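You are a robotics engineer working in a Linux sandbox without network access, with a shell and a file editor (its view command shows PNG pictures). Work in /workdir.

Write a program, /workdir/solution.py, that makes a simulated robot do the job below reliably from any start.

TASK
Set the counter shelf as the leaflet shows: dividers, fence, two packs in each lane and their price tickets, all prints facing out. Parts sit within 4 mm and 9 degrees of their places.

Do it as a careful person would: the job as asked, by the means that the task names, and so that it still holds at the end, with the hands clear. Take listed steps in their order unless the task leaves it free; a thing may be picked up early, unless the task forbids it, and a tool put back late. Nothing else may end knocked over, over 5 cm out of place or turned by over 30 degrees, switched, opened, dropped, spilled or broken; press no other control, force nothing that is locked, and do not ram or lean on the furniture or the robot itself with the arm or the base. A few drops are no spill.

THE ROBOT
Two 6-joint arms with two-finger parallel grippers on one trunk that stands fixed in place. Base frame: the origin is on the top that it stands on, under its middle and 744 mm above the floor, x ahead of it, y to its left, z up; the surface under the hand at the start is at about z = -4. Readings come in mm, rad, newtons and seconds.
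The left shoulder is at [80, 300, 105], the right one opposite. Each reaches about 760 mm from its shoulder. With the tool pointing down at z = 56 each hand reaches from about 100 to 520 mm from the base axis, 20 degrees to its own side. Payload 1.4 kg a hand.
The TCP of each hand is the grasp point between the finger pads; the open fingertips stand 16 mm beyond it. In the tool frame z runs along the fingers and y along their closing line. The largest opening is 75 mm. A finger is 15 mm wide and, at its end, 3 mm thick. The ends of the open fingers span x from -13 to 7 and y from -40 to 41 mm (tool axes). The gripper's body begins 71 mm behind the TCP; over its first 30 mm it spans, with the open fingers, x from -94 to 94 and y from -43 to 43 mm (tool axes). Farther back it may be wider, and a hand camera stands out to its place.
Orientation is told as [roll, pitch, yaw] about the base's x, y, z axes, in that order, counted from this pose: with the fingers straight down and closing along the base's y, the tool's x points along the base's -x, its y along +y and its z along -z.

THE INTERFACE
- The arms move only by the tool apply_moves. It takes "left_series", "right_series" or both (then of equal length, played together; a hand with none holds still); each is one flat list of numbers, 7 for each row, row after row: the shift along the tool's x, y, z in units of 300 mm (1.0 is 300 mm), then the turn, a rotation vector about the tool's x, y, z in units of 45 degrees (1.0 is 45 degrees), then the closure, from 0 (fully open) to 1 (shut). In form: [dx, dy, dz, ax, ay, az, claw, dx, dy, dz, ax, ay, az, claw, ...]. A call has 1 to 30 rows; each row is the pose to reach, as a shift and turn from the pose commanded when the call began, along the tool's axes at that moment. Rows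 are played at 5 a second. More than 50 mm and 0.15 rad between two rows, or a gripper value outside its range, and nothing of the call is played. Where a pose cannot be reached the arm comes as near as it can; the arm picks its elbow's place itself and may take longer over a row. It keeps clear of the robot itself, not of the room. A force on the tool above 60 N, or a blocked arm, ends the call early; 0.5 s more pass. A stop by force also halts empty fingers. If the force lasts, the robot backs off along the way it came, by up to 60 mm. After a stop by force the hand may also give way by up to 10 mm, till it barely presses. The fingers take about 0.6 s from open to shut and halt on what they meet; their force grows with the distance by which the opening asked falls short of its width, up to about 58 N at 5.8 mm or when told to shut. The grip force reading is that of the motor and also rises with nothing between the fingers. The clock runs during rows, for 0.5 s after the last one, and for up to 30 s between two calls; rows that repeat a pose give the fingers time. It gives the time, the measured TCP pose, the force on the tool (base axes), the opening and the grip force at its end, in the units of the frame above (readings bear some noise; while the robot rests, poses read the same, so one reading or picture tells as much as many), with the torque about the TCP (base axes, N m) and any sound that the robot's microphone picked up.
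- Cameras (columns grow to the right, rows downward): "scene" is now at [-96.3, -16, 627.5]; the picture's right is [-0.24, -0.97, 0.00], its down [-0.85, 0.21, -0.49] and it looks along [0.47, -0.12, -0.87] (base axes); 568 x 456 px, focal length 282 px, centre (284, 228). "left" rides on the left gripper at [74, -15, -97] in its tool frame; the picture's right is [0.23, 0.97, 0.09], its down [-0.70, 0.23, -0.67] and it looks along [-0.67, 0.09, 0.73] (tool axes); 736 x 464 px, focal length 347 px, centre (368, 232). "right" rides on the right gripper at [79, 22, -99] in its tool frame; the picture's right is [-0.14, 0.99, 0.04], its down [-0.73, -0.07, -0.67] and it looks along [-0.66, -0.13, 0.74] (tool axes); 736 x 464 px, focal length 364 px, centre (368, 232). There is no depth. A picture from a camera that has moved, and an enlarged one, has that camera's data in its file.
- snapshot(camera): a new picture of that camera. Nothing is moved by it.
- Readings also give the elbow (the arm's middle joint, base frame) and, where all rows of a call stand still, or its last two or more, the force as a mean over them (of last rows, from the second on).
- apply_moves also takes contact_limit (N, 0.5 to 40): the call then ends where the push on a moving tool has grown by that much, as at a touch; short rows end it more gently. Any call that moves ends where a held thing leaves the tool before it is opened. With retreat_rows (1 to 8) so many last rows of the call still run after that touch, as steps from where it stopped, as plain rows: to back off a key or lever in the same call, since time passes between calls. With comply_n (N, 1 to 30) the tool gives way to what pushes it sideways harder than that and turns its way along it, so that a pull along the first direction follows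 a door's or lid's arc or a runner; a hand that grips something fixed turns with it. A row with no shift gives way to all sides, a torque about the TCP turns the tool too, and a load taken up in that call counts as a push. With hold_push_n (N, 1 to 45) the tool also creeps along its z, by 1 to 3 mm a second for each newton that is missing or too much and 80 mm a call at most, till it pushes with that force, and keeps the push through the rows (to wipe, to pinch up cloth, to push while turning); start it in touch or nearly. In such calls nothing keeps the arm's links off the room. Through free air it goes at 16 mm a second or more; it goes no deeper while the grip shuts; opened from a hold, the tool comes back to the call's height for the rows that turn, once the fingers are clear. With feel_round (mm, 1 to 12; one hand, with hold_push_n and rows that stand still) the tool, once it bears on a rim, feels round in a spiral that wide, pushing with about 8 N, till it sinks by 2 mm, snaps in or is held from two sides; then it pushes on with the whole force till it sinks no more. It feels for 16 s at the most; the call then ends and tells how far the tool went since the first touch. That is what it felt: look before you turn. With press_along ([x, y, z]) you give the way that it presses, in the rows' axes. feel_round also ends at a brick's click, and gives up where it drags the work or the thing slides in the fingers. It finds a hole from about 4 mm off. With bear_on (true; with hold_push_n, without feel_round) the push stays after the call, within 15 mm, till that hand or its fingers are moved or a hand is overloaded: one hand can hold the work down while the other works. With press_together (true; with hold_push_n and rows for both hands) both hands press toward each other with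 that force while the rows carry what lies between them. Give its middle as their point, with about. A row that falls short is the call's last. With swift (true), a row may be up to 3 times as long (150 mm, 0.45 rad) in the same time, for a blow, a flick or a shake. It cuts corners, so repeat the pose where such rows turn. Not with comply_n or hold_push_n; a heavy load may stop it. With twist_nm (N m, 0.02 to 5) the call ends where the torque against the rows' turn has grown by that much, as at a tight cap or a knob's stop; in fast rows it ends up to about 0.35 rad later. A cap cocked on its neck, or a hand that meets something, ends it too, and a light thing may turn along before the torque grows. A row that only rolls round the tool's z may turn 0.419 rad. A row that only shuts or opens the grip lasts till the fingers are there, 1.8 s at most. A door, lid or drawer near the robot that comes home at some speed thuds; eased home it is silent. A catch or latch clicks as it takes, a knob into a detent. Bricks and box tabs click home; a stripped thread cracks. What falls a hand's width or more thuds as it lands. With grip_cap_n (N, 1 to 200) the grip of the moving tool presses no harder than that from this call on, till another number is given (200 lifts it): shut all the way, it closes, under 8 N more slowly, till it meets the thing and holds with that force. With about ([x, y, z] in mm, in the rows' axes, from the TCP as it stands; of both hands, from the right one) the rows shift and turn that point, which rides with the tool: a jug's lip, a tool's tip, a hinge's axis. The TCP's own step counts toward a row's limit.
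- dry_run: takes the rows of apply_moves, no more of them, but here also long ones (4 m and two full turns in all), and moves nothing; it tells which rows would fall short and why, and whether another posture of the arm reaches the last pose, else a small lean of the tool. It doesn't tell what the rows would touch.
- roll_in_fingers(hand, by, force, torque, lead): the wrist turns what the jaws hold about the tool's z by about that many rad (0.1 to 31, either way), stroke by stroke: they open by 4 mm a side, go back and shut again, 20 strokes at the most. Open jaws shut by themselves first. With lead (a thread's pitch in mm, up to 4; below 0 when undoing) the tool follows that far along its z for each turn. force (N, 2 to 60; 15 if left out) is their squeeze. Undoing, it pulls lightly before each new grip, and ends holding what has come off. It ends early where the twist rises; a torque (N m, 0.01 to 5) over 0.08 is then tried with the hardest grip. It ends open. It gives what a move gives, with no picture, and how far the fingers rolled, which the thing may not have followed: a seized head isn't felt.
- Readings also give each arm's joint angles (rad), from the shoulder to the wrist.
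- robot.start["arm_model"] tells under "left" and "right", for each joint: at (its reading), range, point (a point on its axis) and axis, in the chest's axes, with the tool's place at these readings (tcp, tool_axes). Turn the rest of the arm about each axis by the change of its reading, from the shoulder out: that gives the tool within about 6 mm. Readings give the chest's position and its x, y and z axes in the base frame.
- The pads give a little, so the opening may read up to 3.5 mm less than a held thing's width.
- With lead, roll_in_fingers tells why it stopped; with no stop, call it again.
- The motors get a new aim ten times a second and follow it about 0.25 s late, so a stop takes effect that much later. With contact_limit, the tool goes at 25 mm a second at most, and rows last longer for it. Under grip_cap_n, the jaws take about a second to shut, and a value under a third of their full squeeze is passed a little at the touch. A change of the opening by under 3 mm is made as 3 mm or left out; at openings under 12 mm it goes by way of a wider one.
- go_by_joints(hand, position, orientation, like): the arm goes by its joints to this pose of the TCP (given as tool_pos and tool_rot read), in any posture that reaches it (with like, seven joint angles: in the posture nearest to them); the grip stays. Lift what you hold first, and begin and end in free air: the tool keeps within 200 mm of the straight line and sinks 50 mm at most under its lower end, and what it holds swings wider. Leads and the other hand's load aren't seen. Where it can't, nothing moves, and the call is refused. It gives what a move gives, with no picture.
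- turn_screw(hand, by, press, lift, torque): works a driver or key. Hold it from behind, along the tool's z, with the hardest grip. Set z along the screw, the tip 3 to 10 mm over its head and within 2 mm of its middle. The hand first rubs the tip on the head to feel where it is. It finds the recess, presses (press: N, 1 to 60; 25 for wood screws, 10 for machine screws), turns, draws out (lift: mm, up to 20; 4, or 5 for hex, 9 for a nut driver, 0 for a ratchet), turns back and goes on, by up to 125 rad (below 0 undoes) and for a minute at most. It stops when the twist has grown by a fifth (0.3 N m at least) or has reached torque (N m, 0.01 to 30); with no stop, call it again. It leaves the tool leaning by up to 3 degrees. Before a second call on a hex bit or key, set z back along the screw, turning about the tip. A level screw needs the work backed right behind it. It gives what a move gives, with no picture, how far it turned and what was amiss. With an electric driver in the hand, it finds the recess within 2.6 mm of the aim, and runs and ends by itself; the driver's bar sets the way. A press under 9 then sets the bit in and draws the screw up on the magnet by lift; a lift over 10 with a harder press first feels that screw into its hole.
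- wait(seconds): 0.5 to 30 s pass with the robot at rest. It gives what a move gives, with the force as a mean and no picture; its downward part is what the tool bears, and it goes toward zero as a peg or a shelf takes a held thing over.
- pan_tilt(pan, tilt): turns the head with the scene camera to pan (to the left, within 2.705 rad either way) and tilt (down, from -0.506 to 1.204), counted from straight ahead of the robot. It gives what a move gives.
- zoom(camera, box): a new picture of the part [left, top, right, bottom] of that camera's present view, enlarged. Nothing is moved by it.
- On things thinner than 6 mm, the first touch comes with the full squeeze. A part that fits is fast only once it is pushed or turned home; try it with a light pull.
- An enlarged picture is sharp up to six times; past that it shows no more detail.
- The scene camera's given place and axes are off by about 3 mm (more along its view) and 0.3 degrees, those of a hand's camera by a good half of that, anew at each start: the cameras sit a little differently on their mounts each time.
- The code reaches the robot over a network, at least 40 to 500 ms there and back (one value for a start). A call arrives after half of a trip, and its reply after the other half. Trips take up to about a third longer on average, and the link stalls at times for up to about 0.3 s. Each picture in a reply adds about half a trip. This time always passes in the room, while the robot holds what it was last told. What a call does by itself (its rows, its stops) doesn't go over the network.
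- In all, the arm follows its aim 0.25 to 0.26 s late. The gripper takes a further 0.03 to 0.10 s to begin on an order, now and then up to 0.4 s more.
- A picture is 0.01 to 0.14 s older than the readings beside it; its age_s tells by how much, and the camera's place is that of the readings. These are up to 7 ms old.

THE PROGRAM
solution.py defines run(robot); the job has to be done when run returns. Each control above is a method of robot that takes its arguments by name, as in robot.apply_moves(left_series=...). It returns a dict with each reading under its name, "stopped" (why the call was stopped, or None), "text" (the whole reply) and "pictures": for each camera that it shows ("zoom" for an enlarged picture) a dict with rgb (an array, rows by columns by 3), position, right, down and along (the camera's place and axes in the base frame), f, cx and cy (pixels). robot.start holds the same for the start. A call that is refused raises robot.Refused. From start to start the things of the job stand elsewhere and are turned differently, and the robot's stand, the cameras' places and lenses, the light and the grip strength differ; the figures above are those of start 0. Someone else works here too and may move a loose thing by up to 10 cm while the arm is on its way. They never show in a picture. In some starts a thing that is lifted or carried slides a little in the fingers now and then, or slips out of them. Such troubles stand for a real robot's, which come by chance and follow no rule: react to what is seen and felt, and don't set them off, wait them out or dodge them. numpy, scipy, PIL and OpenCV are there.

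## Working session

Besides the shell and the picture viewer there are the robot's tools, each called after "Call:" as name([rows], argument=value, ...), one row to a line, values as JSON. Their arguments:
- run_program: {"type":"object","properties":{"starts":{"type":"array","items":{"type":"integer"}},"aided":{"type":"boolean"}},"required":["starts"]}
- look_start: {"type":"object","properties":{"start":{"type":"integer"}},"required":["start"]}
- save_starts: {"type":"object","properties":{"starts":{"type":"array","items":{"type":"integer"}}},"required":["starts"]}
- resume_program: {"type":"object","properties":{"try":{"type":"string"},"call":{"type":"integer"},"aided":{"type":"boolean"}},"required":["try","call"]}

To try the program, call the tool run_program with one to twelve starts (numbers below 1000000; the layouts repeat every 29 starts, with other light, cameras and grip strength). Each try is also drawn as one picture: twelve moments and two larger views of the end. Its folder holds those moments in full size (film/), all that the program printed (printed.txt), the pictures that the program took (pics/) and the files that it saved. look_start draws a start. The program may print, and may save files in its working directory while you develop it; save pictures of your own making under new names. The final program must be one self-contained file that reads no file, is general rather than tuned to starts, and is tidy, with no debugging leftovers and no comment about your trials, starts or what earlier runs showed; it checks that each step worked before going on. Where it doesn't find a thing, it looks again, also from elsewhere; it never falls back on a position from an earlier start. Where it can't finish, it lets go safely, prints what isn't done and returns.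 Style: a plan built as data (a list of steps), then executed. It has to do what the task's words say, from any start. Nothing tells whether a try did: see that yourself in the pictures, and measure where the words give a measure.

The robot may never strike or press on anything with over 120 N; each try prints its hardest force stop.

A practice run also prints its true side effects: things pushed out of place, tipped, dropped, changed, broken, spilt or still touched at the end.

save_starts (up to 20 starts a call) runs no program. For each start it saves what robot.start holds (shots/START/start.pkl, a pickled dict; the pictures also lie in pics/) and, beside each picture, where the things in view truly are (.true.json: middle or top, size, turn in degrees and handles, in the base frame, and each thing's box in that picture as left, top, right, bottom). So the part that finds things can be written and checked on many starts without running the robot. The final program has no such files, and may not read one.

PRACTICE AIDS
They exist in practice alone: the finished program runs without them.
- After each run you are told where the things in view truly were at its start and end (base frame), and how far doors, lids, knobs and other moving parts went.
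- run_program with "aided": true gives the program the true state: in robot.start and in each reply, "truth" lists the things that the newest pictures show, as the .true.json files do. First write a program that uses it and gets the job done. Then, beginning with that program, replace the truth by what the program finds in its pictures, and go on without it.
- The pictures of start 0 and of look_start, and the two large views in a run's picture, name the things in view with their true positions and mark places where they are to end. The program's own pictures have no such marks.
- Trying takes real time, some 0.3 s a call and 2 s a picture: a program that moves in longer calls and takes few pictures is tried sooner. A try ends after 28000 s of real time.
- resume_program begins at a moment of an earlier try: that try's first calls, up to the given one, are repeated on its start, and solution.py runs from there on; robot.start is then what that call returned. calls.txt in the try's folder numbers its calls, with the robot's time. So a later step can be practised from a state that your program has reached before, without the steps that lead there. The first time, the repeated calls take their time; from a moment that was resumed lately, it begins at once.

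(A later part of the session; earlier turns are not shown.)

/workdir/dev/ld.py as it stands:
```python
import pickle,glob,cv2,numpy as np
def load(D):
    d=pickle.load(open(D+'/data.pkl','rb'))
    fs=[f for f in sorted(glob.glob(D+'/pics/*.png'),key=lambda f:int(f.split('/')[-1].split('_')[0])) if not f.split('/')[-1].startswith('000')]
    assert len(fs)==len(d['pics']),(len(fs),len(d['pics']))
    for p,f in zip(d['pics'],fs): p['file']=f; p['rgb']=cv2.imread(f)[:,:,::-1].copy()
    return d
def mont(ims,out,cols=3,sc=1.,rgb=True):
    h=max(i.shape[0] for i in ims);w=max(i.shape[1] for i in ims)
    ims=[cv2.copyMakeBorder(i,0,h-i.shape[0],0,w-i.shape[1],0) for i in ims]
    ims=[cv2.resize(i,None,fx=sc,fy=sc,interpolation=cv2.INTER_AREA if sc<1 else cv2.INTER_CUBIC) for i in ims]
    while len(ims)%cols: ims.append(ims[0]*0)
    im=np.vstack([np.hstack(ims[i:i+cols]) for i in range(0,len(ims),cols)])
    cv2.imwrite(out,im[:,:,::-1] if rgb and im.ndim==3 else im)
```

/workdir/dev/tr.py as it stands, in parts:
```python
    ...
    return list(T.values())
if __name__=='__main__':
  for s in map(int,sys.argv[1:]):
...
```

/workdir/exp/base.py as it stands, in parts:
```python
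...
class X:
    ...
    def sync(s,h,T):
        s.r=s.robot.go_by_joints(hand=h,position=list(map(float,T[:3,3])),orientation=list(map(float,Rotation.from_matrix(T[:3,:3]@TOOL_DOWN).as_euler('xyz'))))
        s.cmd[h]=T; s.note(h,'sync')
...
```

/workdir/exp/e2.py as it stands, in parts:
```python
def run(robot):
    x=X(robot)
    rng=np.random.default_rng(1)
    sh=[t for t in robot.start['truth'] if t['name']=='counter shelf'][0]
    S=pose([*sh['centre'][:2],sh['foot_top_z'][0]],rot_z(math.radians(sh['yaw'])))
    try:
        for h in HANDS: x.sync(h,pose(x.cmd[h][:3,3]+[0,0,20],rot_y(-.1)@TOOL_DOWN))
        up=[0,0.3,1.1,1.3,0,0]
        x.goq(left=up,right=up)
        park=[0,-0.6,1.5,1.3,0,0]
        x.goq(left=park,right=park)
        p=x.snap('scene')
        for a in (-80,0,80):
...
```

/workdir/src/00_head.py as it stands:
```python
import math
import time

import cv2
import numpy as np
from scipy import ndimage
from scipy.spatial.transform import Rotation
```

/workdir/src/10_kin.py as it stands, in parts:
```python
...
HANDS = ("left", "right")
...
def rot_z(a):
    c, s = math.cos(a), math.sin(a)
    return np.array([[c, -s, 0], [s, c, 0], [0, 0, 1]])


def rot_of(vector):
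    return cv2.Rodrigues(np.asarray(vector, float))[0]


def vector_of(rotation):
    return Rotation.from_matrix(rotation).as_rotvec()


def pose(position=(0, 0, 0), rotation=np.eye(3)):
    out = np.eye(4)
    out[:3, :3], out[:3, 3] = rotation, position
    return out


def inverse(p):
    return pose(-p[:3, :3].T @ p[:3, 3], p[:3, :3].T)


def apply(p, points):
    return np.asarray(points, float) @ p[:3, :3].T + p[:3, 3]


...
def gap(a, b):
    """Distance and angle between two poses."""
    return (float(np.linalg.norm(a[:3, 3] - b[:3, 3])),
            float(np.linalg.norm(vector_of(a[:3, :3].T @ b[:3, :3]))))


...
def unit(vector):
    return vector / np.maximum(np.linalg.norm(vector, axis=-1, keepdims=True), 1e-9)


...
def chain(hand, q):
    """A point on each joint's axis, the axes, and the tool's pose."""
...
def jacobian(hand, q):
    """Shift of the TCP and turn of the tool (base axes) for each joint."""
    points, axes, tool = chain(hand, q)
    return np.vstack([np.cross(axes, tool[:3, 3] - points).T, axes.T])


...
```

```bash
cd /workdir; cat > src/20_shapes.py <<'E'
# ---------------------------------------------------------------------------
# Shapes
# ---------------------------------------------------------------------------


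class Solid:
    """A convex body, kept as its corners and its face planes."""

    def __init__(self, corners, planes=None):
        self.corners = np.asarray(corners, float)
        if planes is None:
            planes = np.unique(np.round(ConvexHull(self.corners).equations, 5), axis=0)
        self.planes = planes

    def placed(self, at, scale=1.0):
        normals = self.planes[:, :3] @ at[:3, :3].T
        offsets = self.planes[:, 3] * scale - normals @ at[:3, 3]
        return Solid(apply(at, self.corners * scale), np.column_stack([normals, offsets]))

    def grown(self, by):
        return Solid(self.corners, self.planes - [0, 0, 0, by])

    def hides(self, eye, points):
        """Whether the line of sight from the eye to each point passes through the body."""
        start = self.planes[:, :3] @ eye + self.planes[:, 3]
        rate = (points - eye) @ self.planes[:, :3].T
        rate[np.abs(rate) < 1e-9] = 1e-9
        meet = -start / rate
        enter = np.where(rate < 0, meet, 0.0).max(axis=1)
        leave = np.where(rate > 0, meet, 1.0).min(axis=1)
        return enter < np.minimum(leave, 1.0)


def box(x, y, z):
    corners = [(a, b, c) for a in x for b in y for c in z]
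    low, high = np.min(corners, axis=0), np.max(corners, axis=0)
    return Solid(corners, np.vstack([np.column_stack([np.eye(3), -high]), np.column_stack([-np.eye(3), low])]))


class Shape:
    """Solids, and points along the edges that show in a picture.

    Each edge point has the edge's direction, the direction in which the picture is
    brighter (zero if unknown), and the normal of a face that must be in sight (or zero).
    """

    def __init__(self, spacing):
        self.spacing = spacing
        self.solids = []
        self.rows = np.zeros((0, 13))

    def edge(self, a, b, bright=(0, 0, 0), facing=(0, 0, 0), within=-1):
        a, b = np.array(a, float), np.array(b, float)
        count = max(2, round(np.linalg.norm(b - a) / self.spacing))
        shares = (np.arange(count)[:, None] + 0.5) / count
        rest = np.tile([*unit(b - a), *bright, *facing, within], (count, 1))
        self.rows = np.vstack([self.rows, np.hstack([a + shares * (b - a), rest])])

    def bodies(self, at, scale):
        return [solid.placed(at, scale) for solid in self.solids]

    def edges_in_sight(self, view, at, scale, blockers=(), border=3):
        """Points, directions and bright sides of the edges that this view shows."""
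        rows = self.rows
        eye = apply(inverse(at), view.eye) / scale
        keep = np.einsum("ij,ij->i", rows[:, 9:12], unit(eye - rows[:, :3])) >= 0.15 * rows[:, 9:12].any(axis=1)
        keep &= view.shows(apply(at, rows[:, :3] * scale), border)
        rows = rows[keep]
        for number, solid in enumerate(self.solids):
            rows = rows[(rows[:, 12] == number) | ~solid.grown(-0.05).hides(eye, rows[:, :3])]
        for solid in (*view.blockers, *blockers):
            rows = rows[~solid.hides(view.eye, apply(at, rows[:, :3] * scale))]
        return apply(at, rows[:, :3] * scale), rows[:, 3:6] @ at[:3, :3].T, rows[:, 6:9] @ at[:3, :3].T
E
cat > src/30_vision.py <<'E'
# ---------------------------------------------------------------------------
# Pictures, and fitting shapes to their edges
# ---------------------------------------------------------------------------

DIRECTIONS = 12


class View:
    """A picture with its camera."""

    def __init__(self, picture, correction=np.eye(4), blockers=()):
        axes = np.column_stack([picture["right"], picture["down"], picture["along"]])
        self.at = correction @ pose(picture["position"], Rotation.from_matrix(axes).as_matrix())
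        self.rgb = np.ascontiguousarray(picture["rgb"], dtype=np.float32)
        self.f = float(picture["f"])
        self.centre = np.array([picture["cx"], picture["cy"]]) - 0.5
        self.size = np.array(self.rgb.shape[1::-1])
        self.blockers = list(blockers)
        self.maps = {}

    @property
    def eye(self):
        return self.at[:3, 3]

    def local(self, points):
        return (points - self.eye) @ self.at[:3, :3]

    def pixels(self, points):
        local = self.local(np.asarray(points, float))
        return self.centre + self.f * local[..., :2] / np.maximum(local[..., 2:], 1.0)

    def shows(self, points, border=0):
        pixels = self.pixels(points)
        inside = np.all((pixels >= border) & (pixels <= self.size - 1 - border), axis=-1)
        return inside & (self.local(points)[..., 2] > 20)

    def flow(self, points):
        """How each point's pixel changes as the point moves: N x 2 x 3."""
        local = self.local(points)
        axes = self.at[:3, :3].T
        slope = (local[:, :2] / local[:, 2:])[:, :, None]
        return (axes[None, :2] - slope * axes[2]) * (self.f / local[:, 2])[:, None, None]

    def rays(self, pixels):
        flat = (np.asarray(pixels, float) - self.centre) / self.f
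        return np.concatenate([flat, np.ones_like(flat[..., :1])], axis=-1) @ self.at[:3, :3].T

    def at_height(self, pixels, z):
        rays = self.rays(pixels)
        return self.eye + rays * (z - self.eye[2]) / rays[..., 2:]

    def sample(self, pixels, image=None):
        """The picture's values at a 2-d array of pixel places."""
        return cv2.remap(self.rgb if image is None else image, pixels.astype(np.float32), None,
                         cv2.INTER_LINEAR, borderMode=cv2.BORDER_REPLICATE)

    def edge_maps(self, reach):
        """For each edge direction, how near (0 to 1) each pixel is to an edge that runs so."""
        if "distance" not in self.maps:
            smooth = np.log(cv2.GaussianBlur(self.rgb, (0, 0), 1.0) + 25)
            dx, dy = cv2.Sobel(smooth, cv2.CV_32F, 1, 0), cv2.Sobel(smooth, cv2.CV_32F, 0, 1)
            xx, yy, xy = (dx * dx).mean(axis=2), (dy * dy).mean(axis=2), (dx * dy).mean(axis=2)
            angle = 0.5 * np.arctan2(2 * xy, xx - yy)
            strength = np.sqrt(xx + yy) * 1000
            floor = max(60.0, 2.2 * float(np.median(strength)))
            thin = cv2.Canny((strength * np.cos(angle)).astype(np.int16), (strength * np.sin(angle)).astype(np.int16),
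                             floor, 1.5 * floor, L2gradient=True) > 0
            self.maps["distance"] = np.stack([
                cv2.distanceTransform(
                    (~(thin & (np.cos(2 * (angle - k * math.pi / DIRECTIONS)) > 0.8))).astype(np.uint8),
                    cv2.DIST_L2, 3) for k in range(DIRECTIONS)])
        return self.maps["distance"]

    def nearness(self, pixels, tangents, reach):
        """How near (0 to 1) each pixel is to an edge along its tangent; 0 outside the picture."""
        distance = self.edge_maps(reach)
        kind = np.rint(np.arctan2(tangents[..., 0], -tangents[..., 1]) * DIRECTIONS / math.pi).astype(int)
        index = np.rint(pixels).astype(int)
        column, row = np.clip(index[..., 0], 0, self.size[0] - 1), np.clip(index[..., 1], 0, self.size[1] - 1)
        near = np.maximum(0.0, 1 - (distance[kind % DIRECTIONS, row, column] / reach) ** 2)
        return near * (column == index[..., 0]) * (row == index[..., 1])

    def edge_offsets(self, points, directions, bright, reach):
        """Across each edge point: the normal, and the offset and clarity of the nearest clear edge."""
        flow = self.flow(points)
        tangents = unit(np.einsum("nij,nj->ni", flow, directions))
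        normals = tangents[:, ::-1] * [1, -1]
        side = np.sign(np.einsum("ni,nij,nj->n", normals, flow, bright))
        steps = np.arange(-2 * math.ceil(reach) - 4, 2 * math.ceil(reach) + 5) / 2
        line = self.pixels(points)[:, None] + normals[:, None] * steps[:, None]
        profile = sum(self.sample(line + tangents[:, None] * along) for along in (-2, -1, 0, 1, 2)) / 5
        slope = ndimage.gaussian_filter1d(profile, 1.4, axis=1, order=1, mode="nearest") * 2
        slope /= profile.mean(axis=(1, 2), keepdims=True) + 25
        strength = np.where(side[:, None] == 0, np.sqrt((slope ** 2).mean(axis=2)),
                            slope.mean(axis=2) * side[:, None])
        middle, before, after = strength[:, 3:-3], strength[:, 2:-4], strength[:, 4:-2]
        peak = (middle > before) & (middle >= after) & (middle > 0.008)
        merit = peak * middle / (np.abs(middle) + 0.03) * np.exp(-(steps[3:-3] / reach) ** 2)
        rows, best = np.arange(len(points)), merit.argmax(axis=1)
        a, b, c = before[rows, best], middle[rows, best], after[rows, best]
        offsets = steps[3:-3][best] + 0.25 * (a - c) / np.minimum(a - 2 * b + c, -1e-9)
        found = merit[rows, best] > 0
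        clarity = found * b * b / (b * b + 0.018 ** 2)
        return np.einsum("ni,nij->nj", normals, flow), offsets * found, clarity


def freedom(shift=(0, 0, 0), turn=(0, 0, 0), size=0.0, axes=np.eye(3)):
    """The expected errors of a pose, as columns of (shift, turn, growth)."""
    columns = np.zeros((7, 7))
    columns[:3, :3], columns[3:6, 3:6], columns[6, 6] = axes * shift, axes * turn, size
    return columns[:, columns.any(axis=0)]


def point_motion(points, pivot):
    """How points move with a shift, a turn and a growth about the pivot: N x 3 x 7."""
    arm = points - pivot
    out = np.zeros((len(points), 3, 7))
    out[:, :, :3] = np.eye(3)
    out[:, :, 3:6] = np.cross(np.eye(3), arm[:, None]).transpose(0, 2, 1)
    out[:, :, 6] = arm
    return out


class Fit:
    """The pose of a shape that best explains the edges in some views.

    It may differ from the guess by a mix of the columns of `loose`, about `pivot`.
    """

    def __init__(self, views, shape, guess, scale, loose, pivot=None, blockers=()):
        self.views, self.shape, self.blockers = views, shape, blockers
        self.guess, self.guessed_scale, self.loose = guess, scale, loose
        self.pivot = guess[:3, 3] if pivot is None else pivot
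        self.mix = np.zeros(loose.shape[1])
        self.information = np.zeros((7, 7))
        self.support = self.seen = 0.0

    @property
    def change(self):
        return self.loose @ self.mix

    @property
    def scale(self):
        return self.guessed_scale * (1 + self.change[6])

    @property
    def at(self):
        change = self.change
        turn = rot_of(change[3:6])
        arm = (1 + change[6]) * turn @ (self.guess[:3, 3] - self.pivot)
        return pose(self.pivot + change[:3] + arm, turn @ self.guess[:3, :3])

    def edges(self, view):
        return self.shape.edges_in_sight(view, self.at, self.scale, self.blockers)

    def refine(self, reaches=(4, 3, 2, 2)):
        for reach in reaches:
            slopes, offsets, clarity = [np.zeros((0, 7))], [[]], [[]]
            for view in self.views:
                points, directions, bright = self.edges(view)
                if len(points):
                    across, offset, clear = view.edge_offsets(points, directions, bright, reach)
                    slopes.append(np.einsum("ni,nij->nj", across, point_motion(points, self.pivot + self.change[:3])))
                    offsets.append(offset)
                    clarity.append(clear)
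            slopes, offsets, clarity = np.vstack(slopes), np.concatenate(offsets), np.concatenate(clarity)
            rates, step = slopes @ self.loose, np.zeros_like(self.mix)
            trust = 1 / (0.3 + 0.004 * len(offsets))
            for width in (0.6 * reach, 0.4 * reach, 0.3 * reach):
                weights = trust * clarity / (1 + ((offsets - rates @ step) / width) ** 2) ** 2
                step = np.linalg.solve(rates.T @ (rates * weights[:, None]) + np.eye(len(step)),
                                       rates.T @ (weights * offsets) - self.mix)
            self.mix = self.mix + step
            self.information = slopes.T @ (slopes * weights[:, None])
            self.seen = len(offsets)
            self.support = float(np.sum(clarity * np.exp(-((offsets - rates @ step) / 1.2) ** 2))) / max(self.seen, 12)
        return self

    def search(self, tries=1500, rivals=3):
        """Find the pose from far off: breed random mixes on the edge maps, and refine the best."""
        random = np.random.default_rng(0)
        parts = []
        for view in self.views:
            points, directions, _ = self.edges(view)
            some = random.permutation(len(points))[:240 // len(self.views)]
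            if len(some):
                flow = view.flow(points[some])
                parts.append((view, view.pixels(points[some]), np.einsum("nij,nj->ni", flow, directions[some]),
                              (flow @ point_motion(points[some], self.pivot) @ self.loose).reshape(2 * len(some), -1)))
        if not parts:
            return self
        rates = np.vstack([part[3] for part in parts])
        gains, ways = np.linalg.eigh(rates.T @ rates * 2 / len(rates))
        gains = np.sqrt(np.maximum(gains, 1e-9))
        mixes = random.normal(size=(tries, len(gains))) * 1.2
        mixes[0] = 0
        reach = max(4.0, 0.35 * gains.max())
        while True:
            merit = sum(view.nearness(pixels + (mixes @ rate.T).reshape(len(mixes), -1, 2), tangents, reach).sum(axis=1)
                        for view, pixels, tangents, rate in parts) * 2 / len(rates)
            mixes = mixes[np.argsort(0.002 * (mixes ** 2).sum(axis=1) - merit)]
            done = reach <= 2.5
            mixes = mixes[apart(mixes @ ways * gains, 3.0 if done else 0.6 * reach, rivals if done else 16)]
            if done:
                break
            brood = random.normal(size=(tries // 32, *mixes.shape)) * np.minimum(0.35 * reach / gains, 0.6) @ ways.T
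            mixes = np.vstack([mixes, *(mixes + brood)])
            reach = max(2.5, 0.7 * reach)
        start, results = self.mix, []
        for mix in mixes:
            self.mix = start + mix
            self.refine((3, 2))
            results.append((self.support - 0.002 * self.mix @ self.mix, self.mix))
        self.mix = max(results, key=lambda result: result[0])[1]
        return self.refine((2, 2))


def apart(points, distance, count):
    """The numbers of the first points that keep this distance from those before them."""
    left, chosen = np.arange(len(points)), []
    while len(left) and len(chosen) < count:
        chosen.append(left[0])
        left = left[np.linalg.norm(points[left] - points[left[0]], axis=1) > distance]
    return chosen
E
sed -i 's/from scipy.spatial.transform/from scipy.spatial import ConvexHull\nfrom scipy.spatial.transform/' src/00_head.py
cat > dev/lib.py <<'E'
import sys,glob,os; sys.path.insert(0,'/workdir/dev'); os.chdir('/workdir')
from ld import *
for _f in sorted(glob.glob('/workdir/src/*.py')): exec(compile(open(_f).read(),_f,'exec'))
np.set_printoptions(precision=2,suppress=True,linewidth=200)
def draw(view,pts,im=None,col=(255,0,255),k=1):
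    if im is None: im=cv2.resize(view.rgb.clip(0,255).astype(np.uint8),None,fx=k,fy=k,interpolation=cv2.INTER_CUBIC)
    for u in (view.pixels(pts)+.5)*k-.5: cv2.circle(im,tuple(np.rint(u*16).astype(int).clip(-1e6,1e6).astype(int)),10,col,-1,cv2.LINE_AA,4)
    return im
E
cat > dev/shelfp.py <<'E'
from lib import *
P0=dict(hw=140,yf=-67.6,yb=67.6,zb=12,H=125.3,ww=136.5,wy=64,wyb=67.6,band=103,sx0=132.8,sx1=136.5,sy=-18,sz0=42,sz1=75,syb=62,
  cy=-26.7,cx=137.3,cw=6.1,cz=22,cix=135.3,ciw=4.1,clx=133.3,clw=2.3,clz=19.5,ty=-56.7,pitch=66.7,tx=27.2,tw=5.9,tz=20,tix=25.2,tiw=3.9,tlx=23.3,tlw=2.3,tlz=17.5,
  p0=2.2,p1=4.4,py=55.6,pz=40,fy=-10,fz=22)
def shelf(P,sp=3):
    globals().update(P); s=Shape(sp); names=[]
    def e(n,*a,**k):
        m=len(s.rows); s.edge(*a,**k); names.extend([n]*(len(s.rows)-m))
    s.solids+=[box((-hw,hw),(yf,yb),(0,zb)),box((-ww,ww),(wy,wyb),(zb,H))]
    e('bf',(-hw,yf,zb),(hw,yf,zb),bright=(0,1,0),facing=(0,-1,0))
    e('bf0',(-hw,yf,0),(hw,yf,0)); e('bb0',(-hw,yb,0),(hw,yb,0))
    e('bb',(-hw,yb,zb),(hw,yb,zb))
    for y in (wy,wyb): e('top',(-ww,y,H),(ww,y,H)); e('band',(-ww,y,band),(ww,y,band))
    for g in (-1,1):
        e('bs',(g*hw,yf,zb),(g*hw,yb,zb)); e('bs0',(g*hw,yf,0),(g*hw,yb,0))
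        for y in (wy,wyb): e('wv',(g*ww,y,sz1),(g*ww,y,H))
        s.solids.append(Solid([(g*x,y,z) for x in (sx0,sx1) for y,z in ((sy,zb),(sy,sz0),(wy,sz1),(wy,zb))]))
        for x,b in ((sx0,g),(sx1,-g)):
            e('st',(g*x,sy,sz0),(g*x,wy,sz1),bright=(b,0,0)); e('sv',(g*x,sy,cz),(g*x,sy,sz0))
    def slot(n,x,y,a,b,z,ia,ib,la,lb,lz):
        s.solids.append(box((x-a,x+a),(y-b,y+b),(zb,z))); w=len(s.solids)-1
        for g in (-1,1):
            e(n+'o',(x-a,y+g*b,z),(x+a,y+g*b,z),bright=(0,-g,0)); e(n+'oe',(x+g*a,y-b,z),(x+g*a,y+b,z),bright=(-g,0,0))
            e(n+'i',(x-ia,y+g*ib,z),(x+ia,y+g*ib,z),bright=(0,g,0),within=w); e(n+'ie',(x+g*ia,y-ib,z),(x+g*ia,y+ib,z),bright=(g,0,0),within=w)
            e(n+'l',(x-la,y+g*lb,lz),(x+la,y+g*lb,lz),bright=(0,g,1),facing=(0,-g*.8,.6),within=w); e(n+'le',(x+g*la,y-lb,lz),(x+g*la,y+lb,lz),bright=(g,0,1),facing=(-g*.8,0,.6),within=w)
    slot('c',0,cy,cx,cw,cz,cix,ciw,clx,clw,clz)
    for k in range(4): slot('t',(k-1.5)*pitch,ty,tx,tw,tz,tix,tiw,tlx,tlw,tlz)
    for k in (-1,0,1):
        for g in (-1,1):
            a,b=k*pitch+g*p0,k*pitch+g*p1
            s.solids+=[box((a,b),(py,wy),(zb,pz-3))]
            for x in (a,b): e('pv',(x,py,zb+3),(x,py,pz-3))
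            e('pt',(b,py,pz),(b,wy,pz)); e('ft',(b,fy-7,fz),(b,fy,fz))
    s.names=np.array(names); return s
def sh_truth(p):
    t=[t for t in p['truth'] if t['name']=='counter shelf']
    if not t: return None,None
    t=t[0]; return pose([*t['centre'][:2],t['foot_top_z'][0]],rot_z(math.radians(t['yaw']))),t['size'][0]/280
class Mask:
    def __init__(s,view,m): s.v,s.m=view,m
    def hides(s,eye,pts):
        u=np.rint(s.v.pixels(pts)).astype(int); return s.m[u[:,1].clip(0,463),u[:,0].clip(0,735)]
def getviews(D):
    d=load(D); out=[]
    for h in HANDS:
        ps=[p for p in d['pics'] if p['tag']=='cal' and p['cam']==h]
        g=np.stack([p['rgb'].mean(2) for p in ps]); m=np.percentile(g,70,axis=0)<.62*np.median(g[:,:150])
        m=cv2.dilate(m.astype(np.uint8),np.ones((9,9)))>0
        for p in ps:
            v=View(p); v.blockers=[Mask(v,m)]; v.p=p; out.append(v)
    return d,out
if __name__=='__main__':
    S=shelf(P0); res={}
    for D in ('runs/008_start16','runs/008_start1'):
        d,vs=getviews(D); ims=[]
        for v in vs:
            T,k=sh_truth(v.p)
            if T is None: continue
            t=time.time(); f=Fit([v],S,T,k,freedom((6,6,6),(.05,.05,.05)),v.p['tool'][v.p['cam']][:3,3]).search(4000)
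            print(v.p['file'][-12:-4],T[:2,3],f.seen,round(f.support,2),f.change[:3].round(0),np.degrees(f.change[3:6]).round(1),round(time.time()-t,1)) if len(ims)%4==0 else 0
            res[v.p['file']]=(f.at,k,f.support,f.seen)
            ims.append(draw(v,f.edges(v)[0]))
        mont(ims[::12],'v/a.png' if D[-2:]=='16' else 'v/b.png',3,.8)
    pickle.dump(res,open('dev/fit0.pkl','wb'))
E
python3 dev/shelfp.py
```

```text
043_left [373.  41.] 1362 0.69 [ 3.  2. -1.] [-0.4  1.2 -0.8] 0.2
053_left [373.  41.] 1545 0.69 [ 4.  1. -4.] [-0.2  1.9 -0.9] 0.2
062_left [373.  41.] 691 0.72 [-4.  2.  2.] [ 0.1 -1.  -0.5] 0.2
073_left [373.  41.] 1468 0.69 [1. 4. 0.] [ 1.2  1.  -1. ] 0.2
083_left [373.  41.] 1210 0.68 [-2. -0. -1.] [ 0.2  0.2 -1.3] 0.2
092_left [373.  41.] 938 0.73 [ 3.  1. -2.] [-1.3  1.4 -1. ] 0.2
101_left [373.  41.] 1032 0.66 [ 6.  1. -4.] [ 0.1  1.9 -1.2] 0.2
112_left [373.  41.] 1098 0.65 [-3. -1.  3.] [ 0.2 -0.1 -0.5] 0.2
122_left [373.  41.] 900 0.76 [ 0.  4. -1.] [-0.   0.2 -0.8] 0.2
57_right [373.  41.] 1224 0.77 [ 0.  0. -4.] [1.2 0.5 0.8] 0.2
66_right [373.  41.] 1059 0.71 [ 6.  3. -4.] [-1.1  2.9  1. ] 0.2
75_right [373.  41.] 1697 0.65 [ 5.  5. -5.] [-0.3  1.3  1.2] 0.2
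84_right [373.  41.] 1617 0.69 [1. 0. 1.] [0.1 1.5 1. ] 0.2
93_right [373.  41.] 1703 0.71 [ 2. -2. -1.] [0.1 1.8 1. ] 0.2
02_right [373.  41.] 1582 0.58 [ -0.   2. -10.] [-0.  -1.2  0.4] 0.2
11_right [373.  41.] 1567 0.7 [-1. -2. -1.] [-0.2  1.1  0.7] 0.2
20_right [373.  41.] 1346 0.58 [6. 5. 1.] [-1.1  3.1  0.5] 0.2
29_right [373.  41.] 1730 0.65 [ 0.  3. -5.] [0.6 1.3 1.1] 0.2
043_left [345. -63.] 1779 0.64 [ 6. -7.  3.] [ 0.4 -0.7 -3.5] 0.2
052_left [349. -15.] 1456 0.62 [ 3. -8.  2.] [ 0.1 -1.1 -3.1] 0.2
061_left [349. -15.] 1130 0.72 [2. 1. 5.] [-0.5 -2.1 -2.6] 0.1
070_left [349. -15.] 1448 0.66 [ 4. -5.  3.] [ 0.2 -2.6 -2.8] 0.1
080_left [349. -15.] 1031 0.74 [ 7. -1.  8.] [ 1.1 -0.4 -2. ] 0.2
089_left [349. -15.] 1504 0.64 [ 3. -5.  3.] [ 1.2 -1.9 -2.5] 0.2
100_left [349. -15.] 1072 0.81 [ 5. -3.  7.] [ 1.2  0.2 -2.2] 0.2
110_left [349. -15.] 1163 0.7 [-0. -1.  3.] [-0.1 -2.  -2.7] 0.2
120_left [349. -15.] 1116 0.73 [-1. -4. 10.] [-1.  -1.8 -2.3] 0.2
55_right [349. -15.] 1082 0.75 [ 2. -0.  4.] [ 0.4 -2.4  0.5] 0.2
64_right [349. -15.] 888 0.73 [-2. -3.  6.] [ 0.5 -2.7  0.2] 0.1
73_right [349. -15.] 1265 0.74 [ 1.  3. 10.] [ 0.6 -1.8  0.7] 0.2
82_right [349. -15.] 1767 0.72 [ 2. -1. 13.] [-0.2 -2.   0.4] 0.2
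92_right [349. -15.] 1354 0.66 [-0.  5.  1.] [ 0.  -1.5  1.1] 0.2
00_right [349. -15.] 1061 0.63 [-5.  2. 11.] [ 0.3 -2.9  0.4] 0.2
12_right [349. -15.] 1290 0.66 [-1.  8.  8.] [ 0.3 -2.   0.6] 0.2
20_right [349. -15.] 1309 0.69 [-2.  4.  5.] [ 2.3 -2.6  0.5] 0.2
29_right [349. -15.] 962 0.65 [-0. -2.  8.] [ 0.7 -2.1  0.8] 0.2
```

View /workdir/v/a.png

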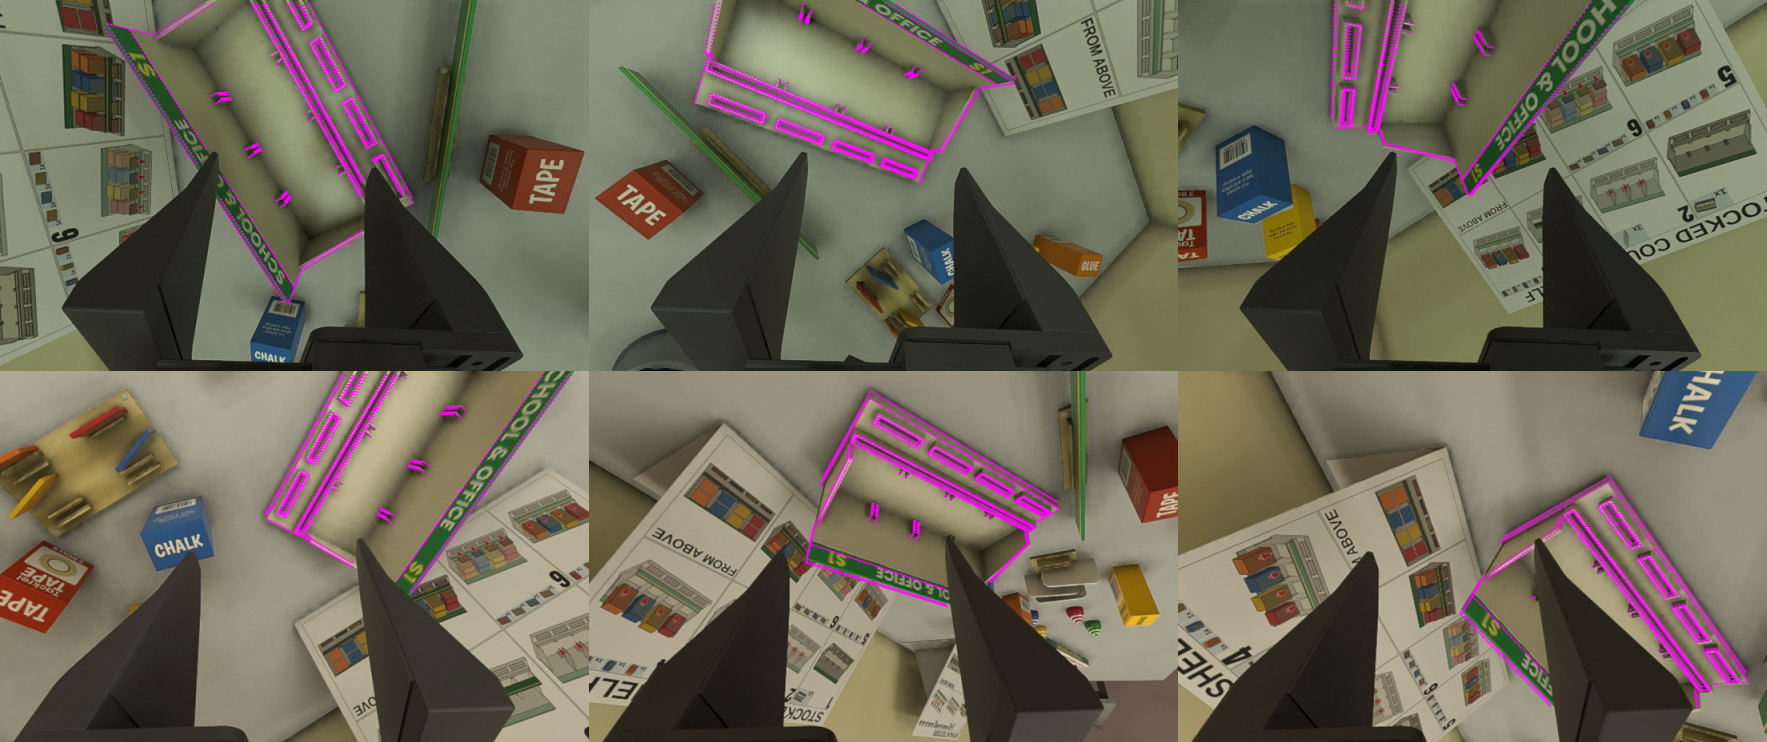

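```bash
cd /workdir; cat > dev/ba.py <<'E'
from shelfp import *
from scipy.spatial import cKDTree
res=pickle.load(open('dev/fit0.pkl','rb'))
out={}
for D in ('runs/008_start16','runs/008_start1'):
    d,vs=getviews(D); items=[]
    for v in vs:
        if v.p['file'] in res and res[v.p['file']][2]>.5: items.append([[v],*res[v.p['file']][:2]])
    zs=[View(p) for p in d['pics'] if p['tag']=='shelf']; T,k=sh_truth(d['pics'][0])
    f=Fit(zs,shelf(P0),T,k,freedom((4,4,4),(.005,.005,.01))).search(); items.append([zs,f.at,k]); print(len(items),f.support,f.change)
    P=dict(P0); keys=[q for q in P if q not in('hw','syb','fy')]
    for it,reach in enumerate((8,6,4,3,2,2,2,1.5)):
        S=shelf(P); tree=cKDTree(S.rows[:,:3]); dP=[]
        for q in keys:
            for e in (1e-4,-1e-4):
                S2=shelf({**P,q:P[q]+e})
                if len(S2.rows)==len(S.rows): break
            dP.append((S2.rows[:,:3]-S.rows[:,:3])/e)
        dP=np.stack(dP,2); A=np.eye(len(keys))*3; b=np.zeros(len(keys)); sup=[]; stat={}
        i,j=keys.index('yf'),keys.index('yb'); A[np.ix_([i,j],[i,j])]+=1e5
        for item in items:
            views,T,k=item
            f=Fit(views,S,T,k,freedom((20,20,20),(.1,.1,.1))).refine((2,2)); item[1]=T=f.at; sup.append(f.support)
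            if len(views)==1: out[views[0].p['file']]=(T,k,f.support,f.information,f.pivot)
            else: out[D]=(T,k)
            Js=[];os_=[];ws=[]
            for v in views:
                pts,dr,br=f.edges(v); idx=tree.query(apply(inverse(T),pts)/k)[1]
                ac,o,c=v.edge_offsets(pts,dr,br,reach)
                Js.append(np.hstack([np.einsum('ni,nij->nj',ac,point_motion(pts,T[:3,3]))[:,:6],np.einsum('ni,nij->nj',ac@T[:3,:3]*k,dP[idx])])); os_.append(o); ws.append(c/(1+(o/(.5*reach))**2)**2)
                for n,oo,cc in zip(S.names[idx],o,c): stat.setdefault(n,[]).append(cc*np.exp(-(oo/.7)**2))
            J,o,w=np.vstack(Js),np.concatenate(os_),np.concatenate(ws)
            Hh=J.T@(J*w[:,None]); g=J.T@(w*o); K=Hh[6:,:6]@np.linalg.inv(Hh[:6,:6]+1e-6*np.eye(6))
            A+=Hh[6:,6:]-K@Hh[:6,6:]; b+=g[6:]-K@g[:6]
        for q,dv in zip(keys,np.linalg.solve(A,b)): P[q]+=dv*1.3
    print(np.mean(sup),{q:round(float(v),2) for q,v in P.items()})
    print({str(n):round(float(np.mean(v)),2) for n,v in stat.items()})
    if D[-2:]=='16': mont([draw(v,shelf(P,1.5).edges_in_sight(v,T,k)[0],k=2)[:700,:900] for v in (zs[1],zs[4])],'v/a.png',2)
pickle.dump(out,open('dev/fit1.pkl','wb'))
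E
time python3 dev/ba.py
```

```text
73 0.6960290336588195 [ 1.63 -2.36  5.08 -0.   -0.   -0.    0.  ]
0.8661276996024405 {'hw': 140.0, 'yf': -67.6, 'yb': 67.6, 'zb': 11.79, 'H': 122.19, 'ww': 136.86, 'wy': 63.78, 'wyb': 67.21, 'band': 99.52, 'sx0': 131.32, 'sx1': 135.23, 'sy': -21.47, 'sz0': 45.98, 'sz1': 70.54, 'syb': 62.0, 'cy': -27.99, 'cx': 137.23, 'cw': 6.5, 'cz': 24.61, 'cix': 134.86, 'ciw': 4.0, 'clx': 132.98, 'clw': 2.35, 'clz': 21.46, 'ty': -57.9, 'pitch': 66.66, 'tx': 27.23, 'tw': 6.49, 'tz': 21.69, 'tix': 24.82, 'tiw': 4.03, 'tlx': 23.07, 'tlw': 2.39, 'tlz': 18.4, 'p0': 2.15, 'p1': 2.25, 'py': 54.86, 'pz': 38.36, 'fy': -10.0, 'fz': 24.46}
{'bf0': 0.84, 'top': 0.71, 'band': 0.9, 'bs': 0.61, 'wv': 0.71, 'st': 0.83, 'co': 0.86, 'ci': 0.87, 'cl': 0.7, 'to': 0.9, 'toe': 0.85, 'ti': 0.9, 'tie': 0.84, 'tl': 0.62, 'tle': 0.59, 'pv': 0.79, 'pt': 0.35, 'ft': 0.35, 'bf': 0.68, 'bb': 0.71, 'bs0': 0.79, 'sv': 0.62, 'coe': 0.56, 'cie': 0.86, 'cle': 0.55}
73 0.4731030575109732 [ 6.49 -0.98 -1.06  0.   -0.01 -0.01  0.  ]
0.7912875383551609 {'hw': 140.0, 'yf': -67.59, 'yb': 67.59, 'zb': 12.04, 'H': 122.49, 'ww': 136.78, 'wy': 63.67, 'wyb': 67.3, 'band': 99.79, 'sx0': 131.37, 'sx1': 135.28, 'sy': -21.52, 'sz0': 46.11, 'sz1': 70.72, 'syb': 62.0, 'cy': -28.02, 'cx': 137.14, 'cw': 6.4, 'cz': 24.72, 'cix': 134.98, 'ciw': 4.08, 'clx': 133.18, 'clw': 2.36, 'clz': 21.48, 'ty': -57.93, 'pitch': 66.66, 'tx': 27.17, 'tw': 6.42, 'tz': 21.71, 'tix': 24.91, 'tiw': 4.1, 'tlx': 23.16, 'tlw': 2.35, 'tlz': 18.35, 'p0': 2.29, 'p1': 2.85, 'py': 54.93, 'pz': 38.64, 'fy': -10.0, 'fz': 23.65}
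{'bf': 0.49, 'bf0': 0.47, 'bb': 0.36, 'top': 0.69, 'band': 0.87, 'bs': 0.59, 'wv': 0.6, 'st': 0.73, 'sv': 0.66, 'bs0': 0.61, 'co': 0.85, 'coe': 0.43, 'ci': 0.78, 'cie': 0.8, 'cl': 0.74, 'cle': 0.64, 'to': 0.72, 'toe': 0.79, 'ti': 0.82, 'tie': 0.81, 'tl': 0.73, 'tle': 0.65, 'pv': 0.65, 'pt': 0.5, 'ft': 0.46, 'bb0': 0.91}
real	0m38.270s
user	1m8.901s
sys	0m0.874s
```

View /workdir/v/a.png

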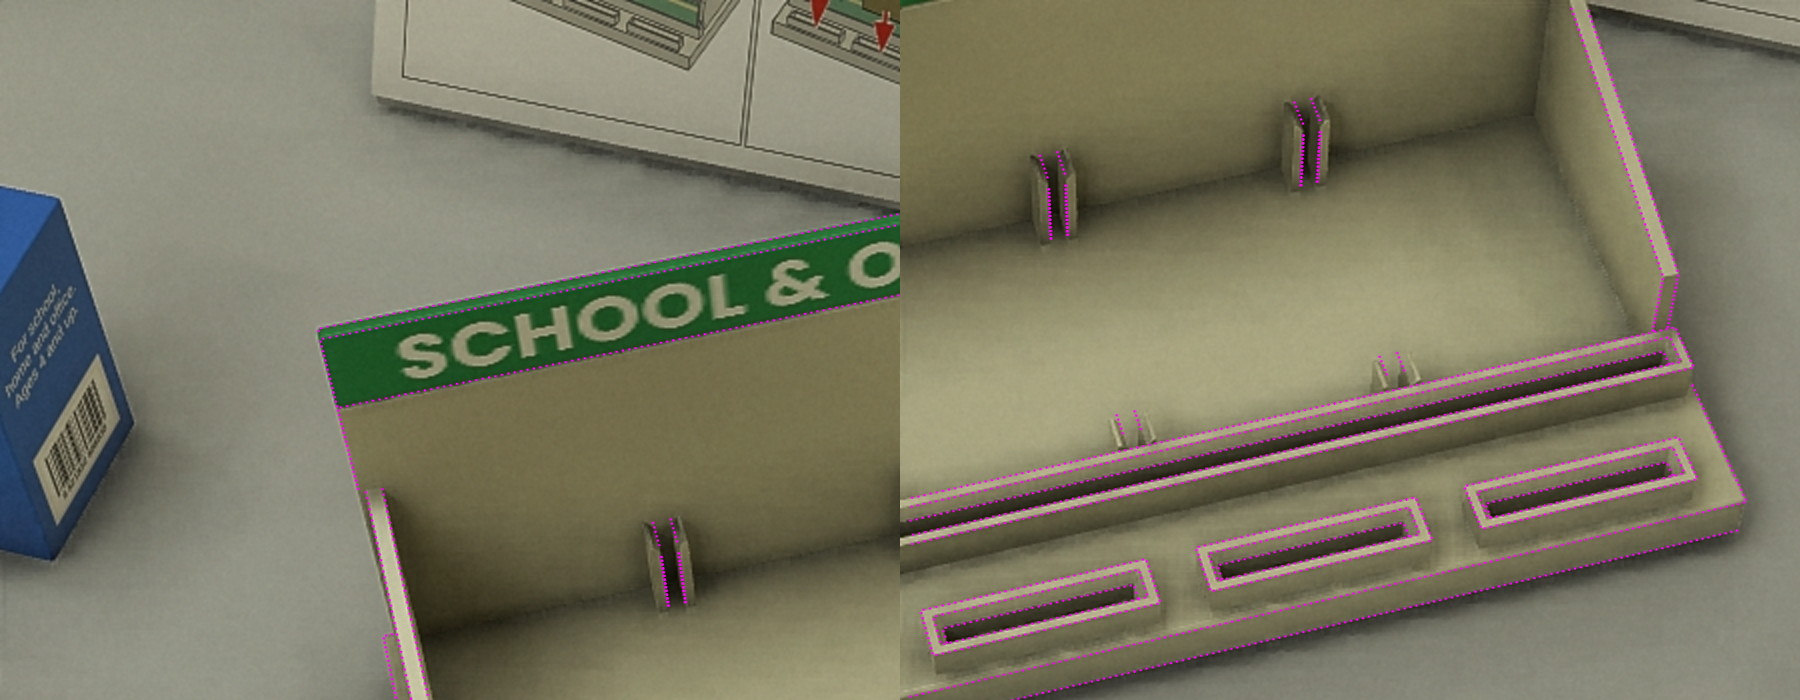

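```bash
cd /workdir; cat > dev/armerr.py <<'E'
from shelfp import *
res=pickle.load(open('dev/fit1.pkl','rb'))
def grav(h,q):
    P,A,T=chain(h,q)
    ms=[(1,1.2,(P[1]+P[2])/2),(2,1.0,(P[2]+P[3])/2),(3,.45,P[4]),(4,.4,apply(T,[-44,0,-166])),(5,.6,apply(T,[-44,0,-95]))]
    return np.array([sum(np.cross(c-P[j],[0,0,-9.81*m])@A[j] for k,m,c in ms if k>=j) for j in range(6)])/1000
import matplotlib; matplotlib.use('Agg'); import matplotlib.pyplot as plt
fig,ax=plt.subplots(4,6,figsize=(18,10)); row=0
for D in ('runs/008_start16','runs/008_start1'):
    d=load(D)
    for h in HANDS:
        R=[];prev=None
        ps=[p for p in d['pics'] if p['tag']=='cal' and p['cam']==h]
        T0=sh_truth(d['pics'][-1])[0]
        for p in ps:
            q=p['q'][h]; dq=q-prev if prev is not None else q*0; prev=q
            if p['file'] not in res or res[p['file']][2]<.7 or gap(sh_truth(p)[0],T0)[0]>2: continue
            T,k,sup,info,piv=res[p['file']]; T=T@pose([0,0,-3*k])
            tool=p['tool'][h]; true=T0@inverse(T)@tool
            e=np.r_[true[:3,3]-tool[:3,3],vector_of(true[:3,:3]@tool[:3,:3].T)]
            R.append((q,dq,e,tool,p['qc'][h]-q))
        W=np.array([1,1,1,300,300,300])
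        def feats(q,dq,tool,lag,use):
            J=jacobian(h,q); g=grav(h,q); F={}
            F['off']=J*.001
            M=np.zeros((6,6)); M[:3,:3]=M[3:,3:]=tool[:3,:3]; M[:,3:]*=.001; F['cam']=M[:,:5]
            M=np.zeros((6,3)); M[:3]=np.eye(3); F['base']=M
            F['grav']=(J*g*.001)[:,1:]
            F['gsign']=(J*np.tanh(g/.05)*.001)[:,[1,3,4]]
            F['move']=J*np.sign(dq)*.001
            F['lag']=J*lag*.1
            F['gain']=J*q*.001
            F['sin']=np.hstack([J*np.sin(q),J*np.cos(q)])*.001
            return [F[u] for u in use]
        print(D,h,len(R))
        for use in (['off','cam','base'],['off','cam','base','grav'],['off','cam','base','grav','gsign'],['off','cam','base','grav','move'],['off','cam','base','grav','gain'],['off','cam','base','grav','lag'],['off','cam','base','grav','gsign','move']):
            A=np.vstack([np.hstack(feats(q,dq,t,l,use))*W[:,None] for q,dq,e,t,l in R]); b=np.concatenate([r[2]*W for r in R])
            x=np.linalg.solve(A.T@A+1e-4*np.eye(A.shape[1]),A.T@b); r=(b-A@x).reshape(-1,6)/W
            print('  ',use[3:],'rms',r.std(0)*[1,1,1,1e3,1e3,1e3],x[14:].round(1))
            if use[3:]==['grav']:
                print('        ',x[:14].round(1))
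                rj=np.array([np.linalg.solve(jacobian(h,a[0]),e) for a,e in zip(R,r)])*1e3; G=np.array([grav(h,a[0]) for a in R])
                for j in range(6): ax[row,j].scatter(G[:,j] if j else [a[0][0] for a in R],rj[:,j]+(G[:,j]*x[13+j] if j else 0),c=[np.sign(a[1][j]) for a in R],cmap='bwr')
        row+=1
plt.tight_layout(); plt.savefig('v/a.png',dpi=80)
E
python3 dev/armerr.py
```

```text
Traceback (most recent call last):
  File "/workdir/dev/armerr.py", line 7, in <module>
    import matplotlib; matplotlib.use('Agg'); import matplotlib.pyplot as plt
    ^^^^^^^^^^^^^^^^^
ModuleNotFoundError: No module named 'matplotlib'
```

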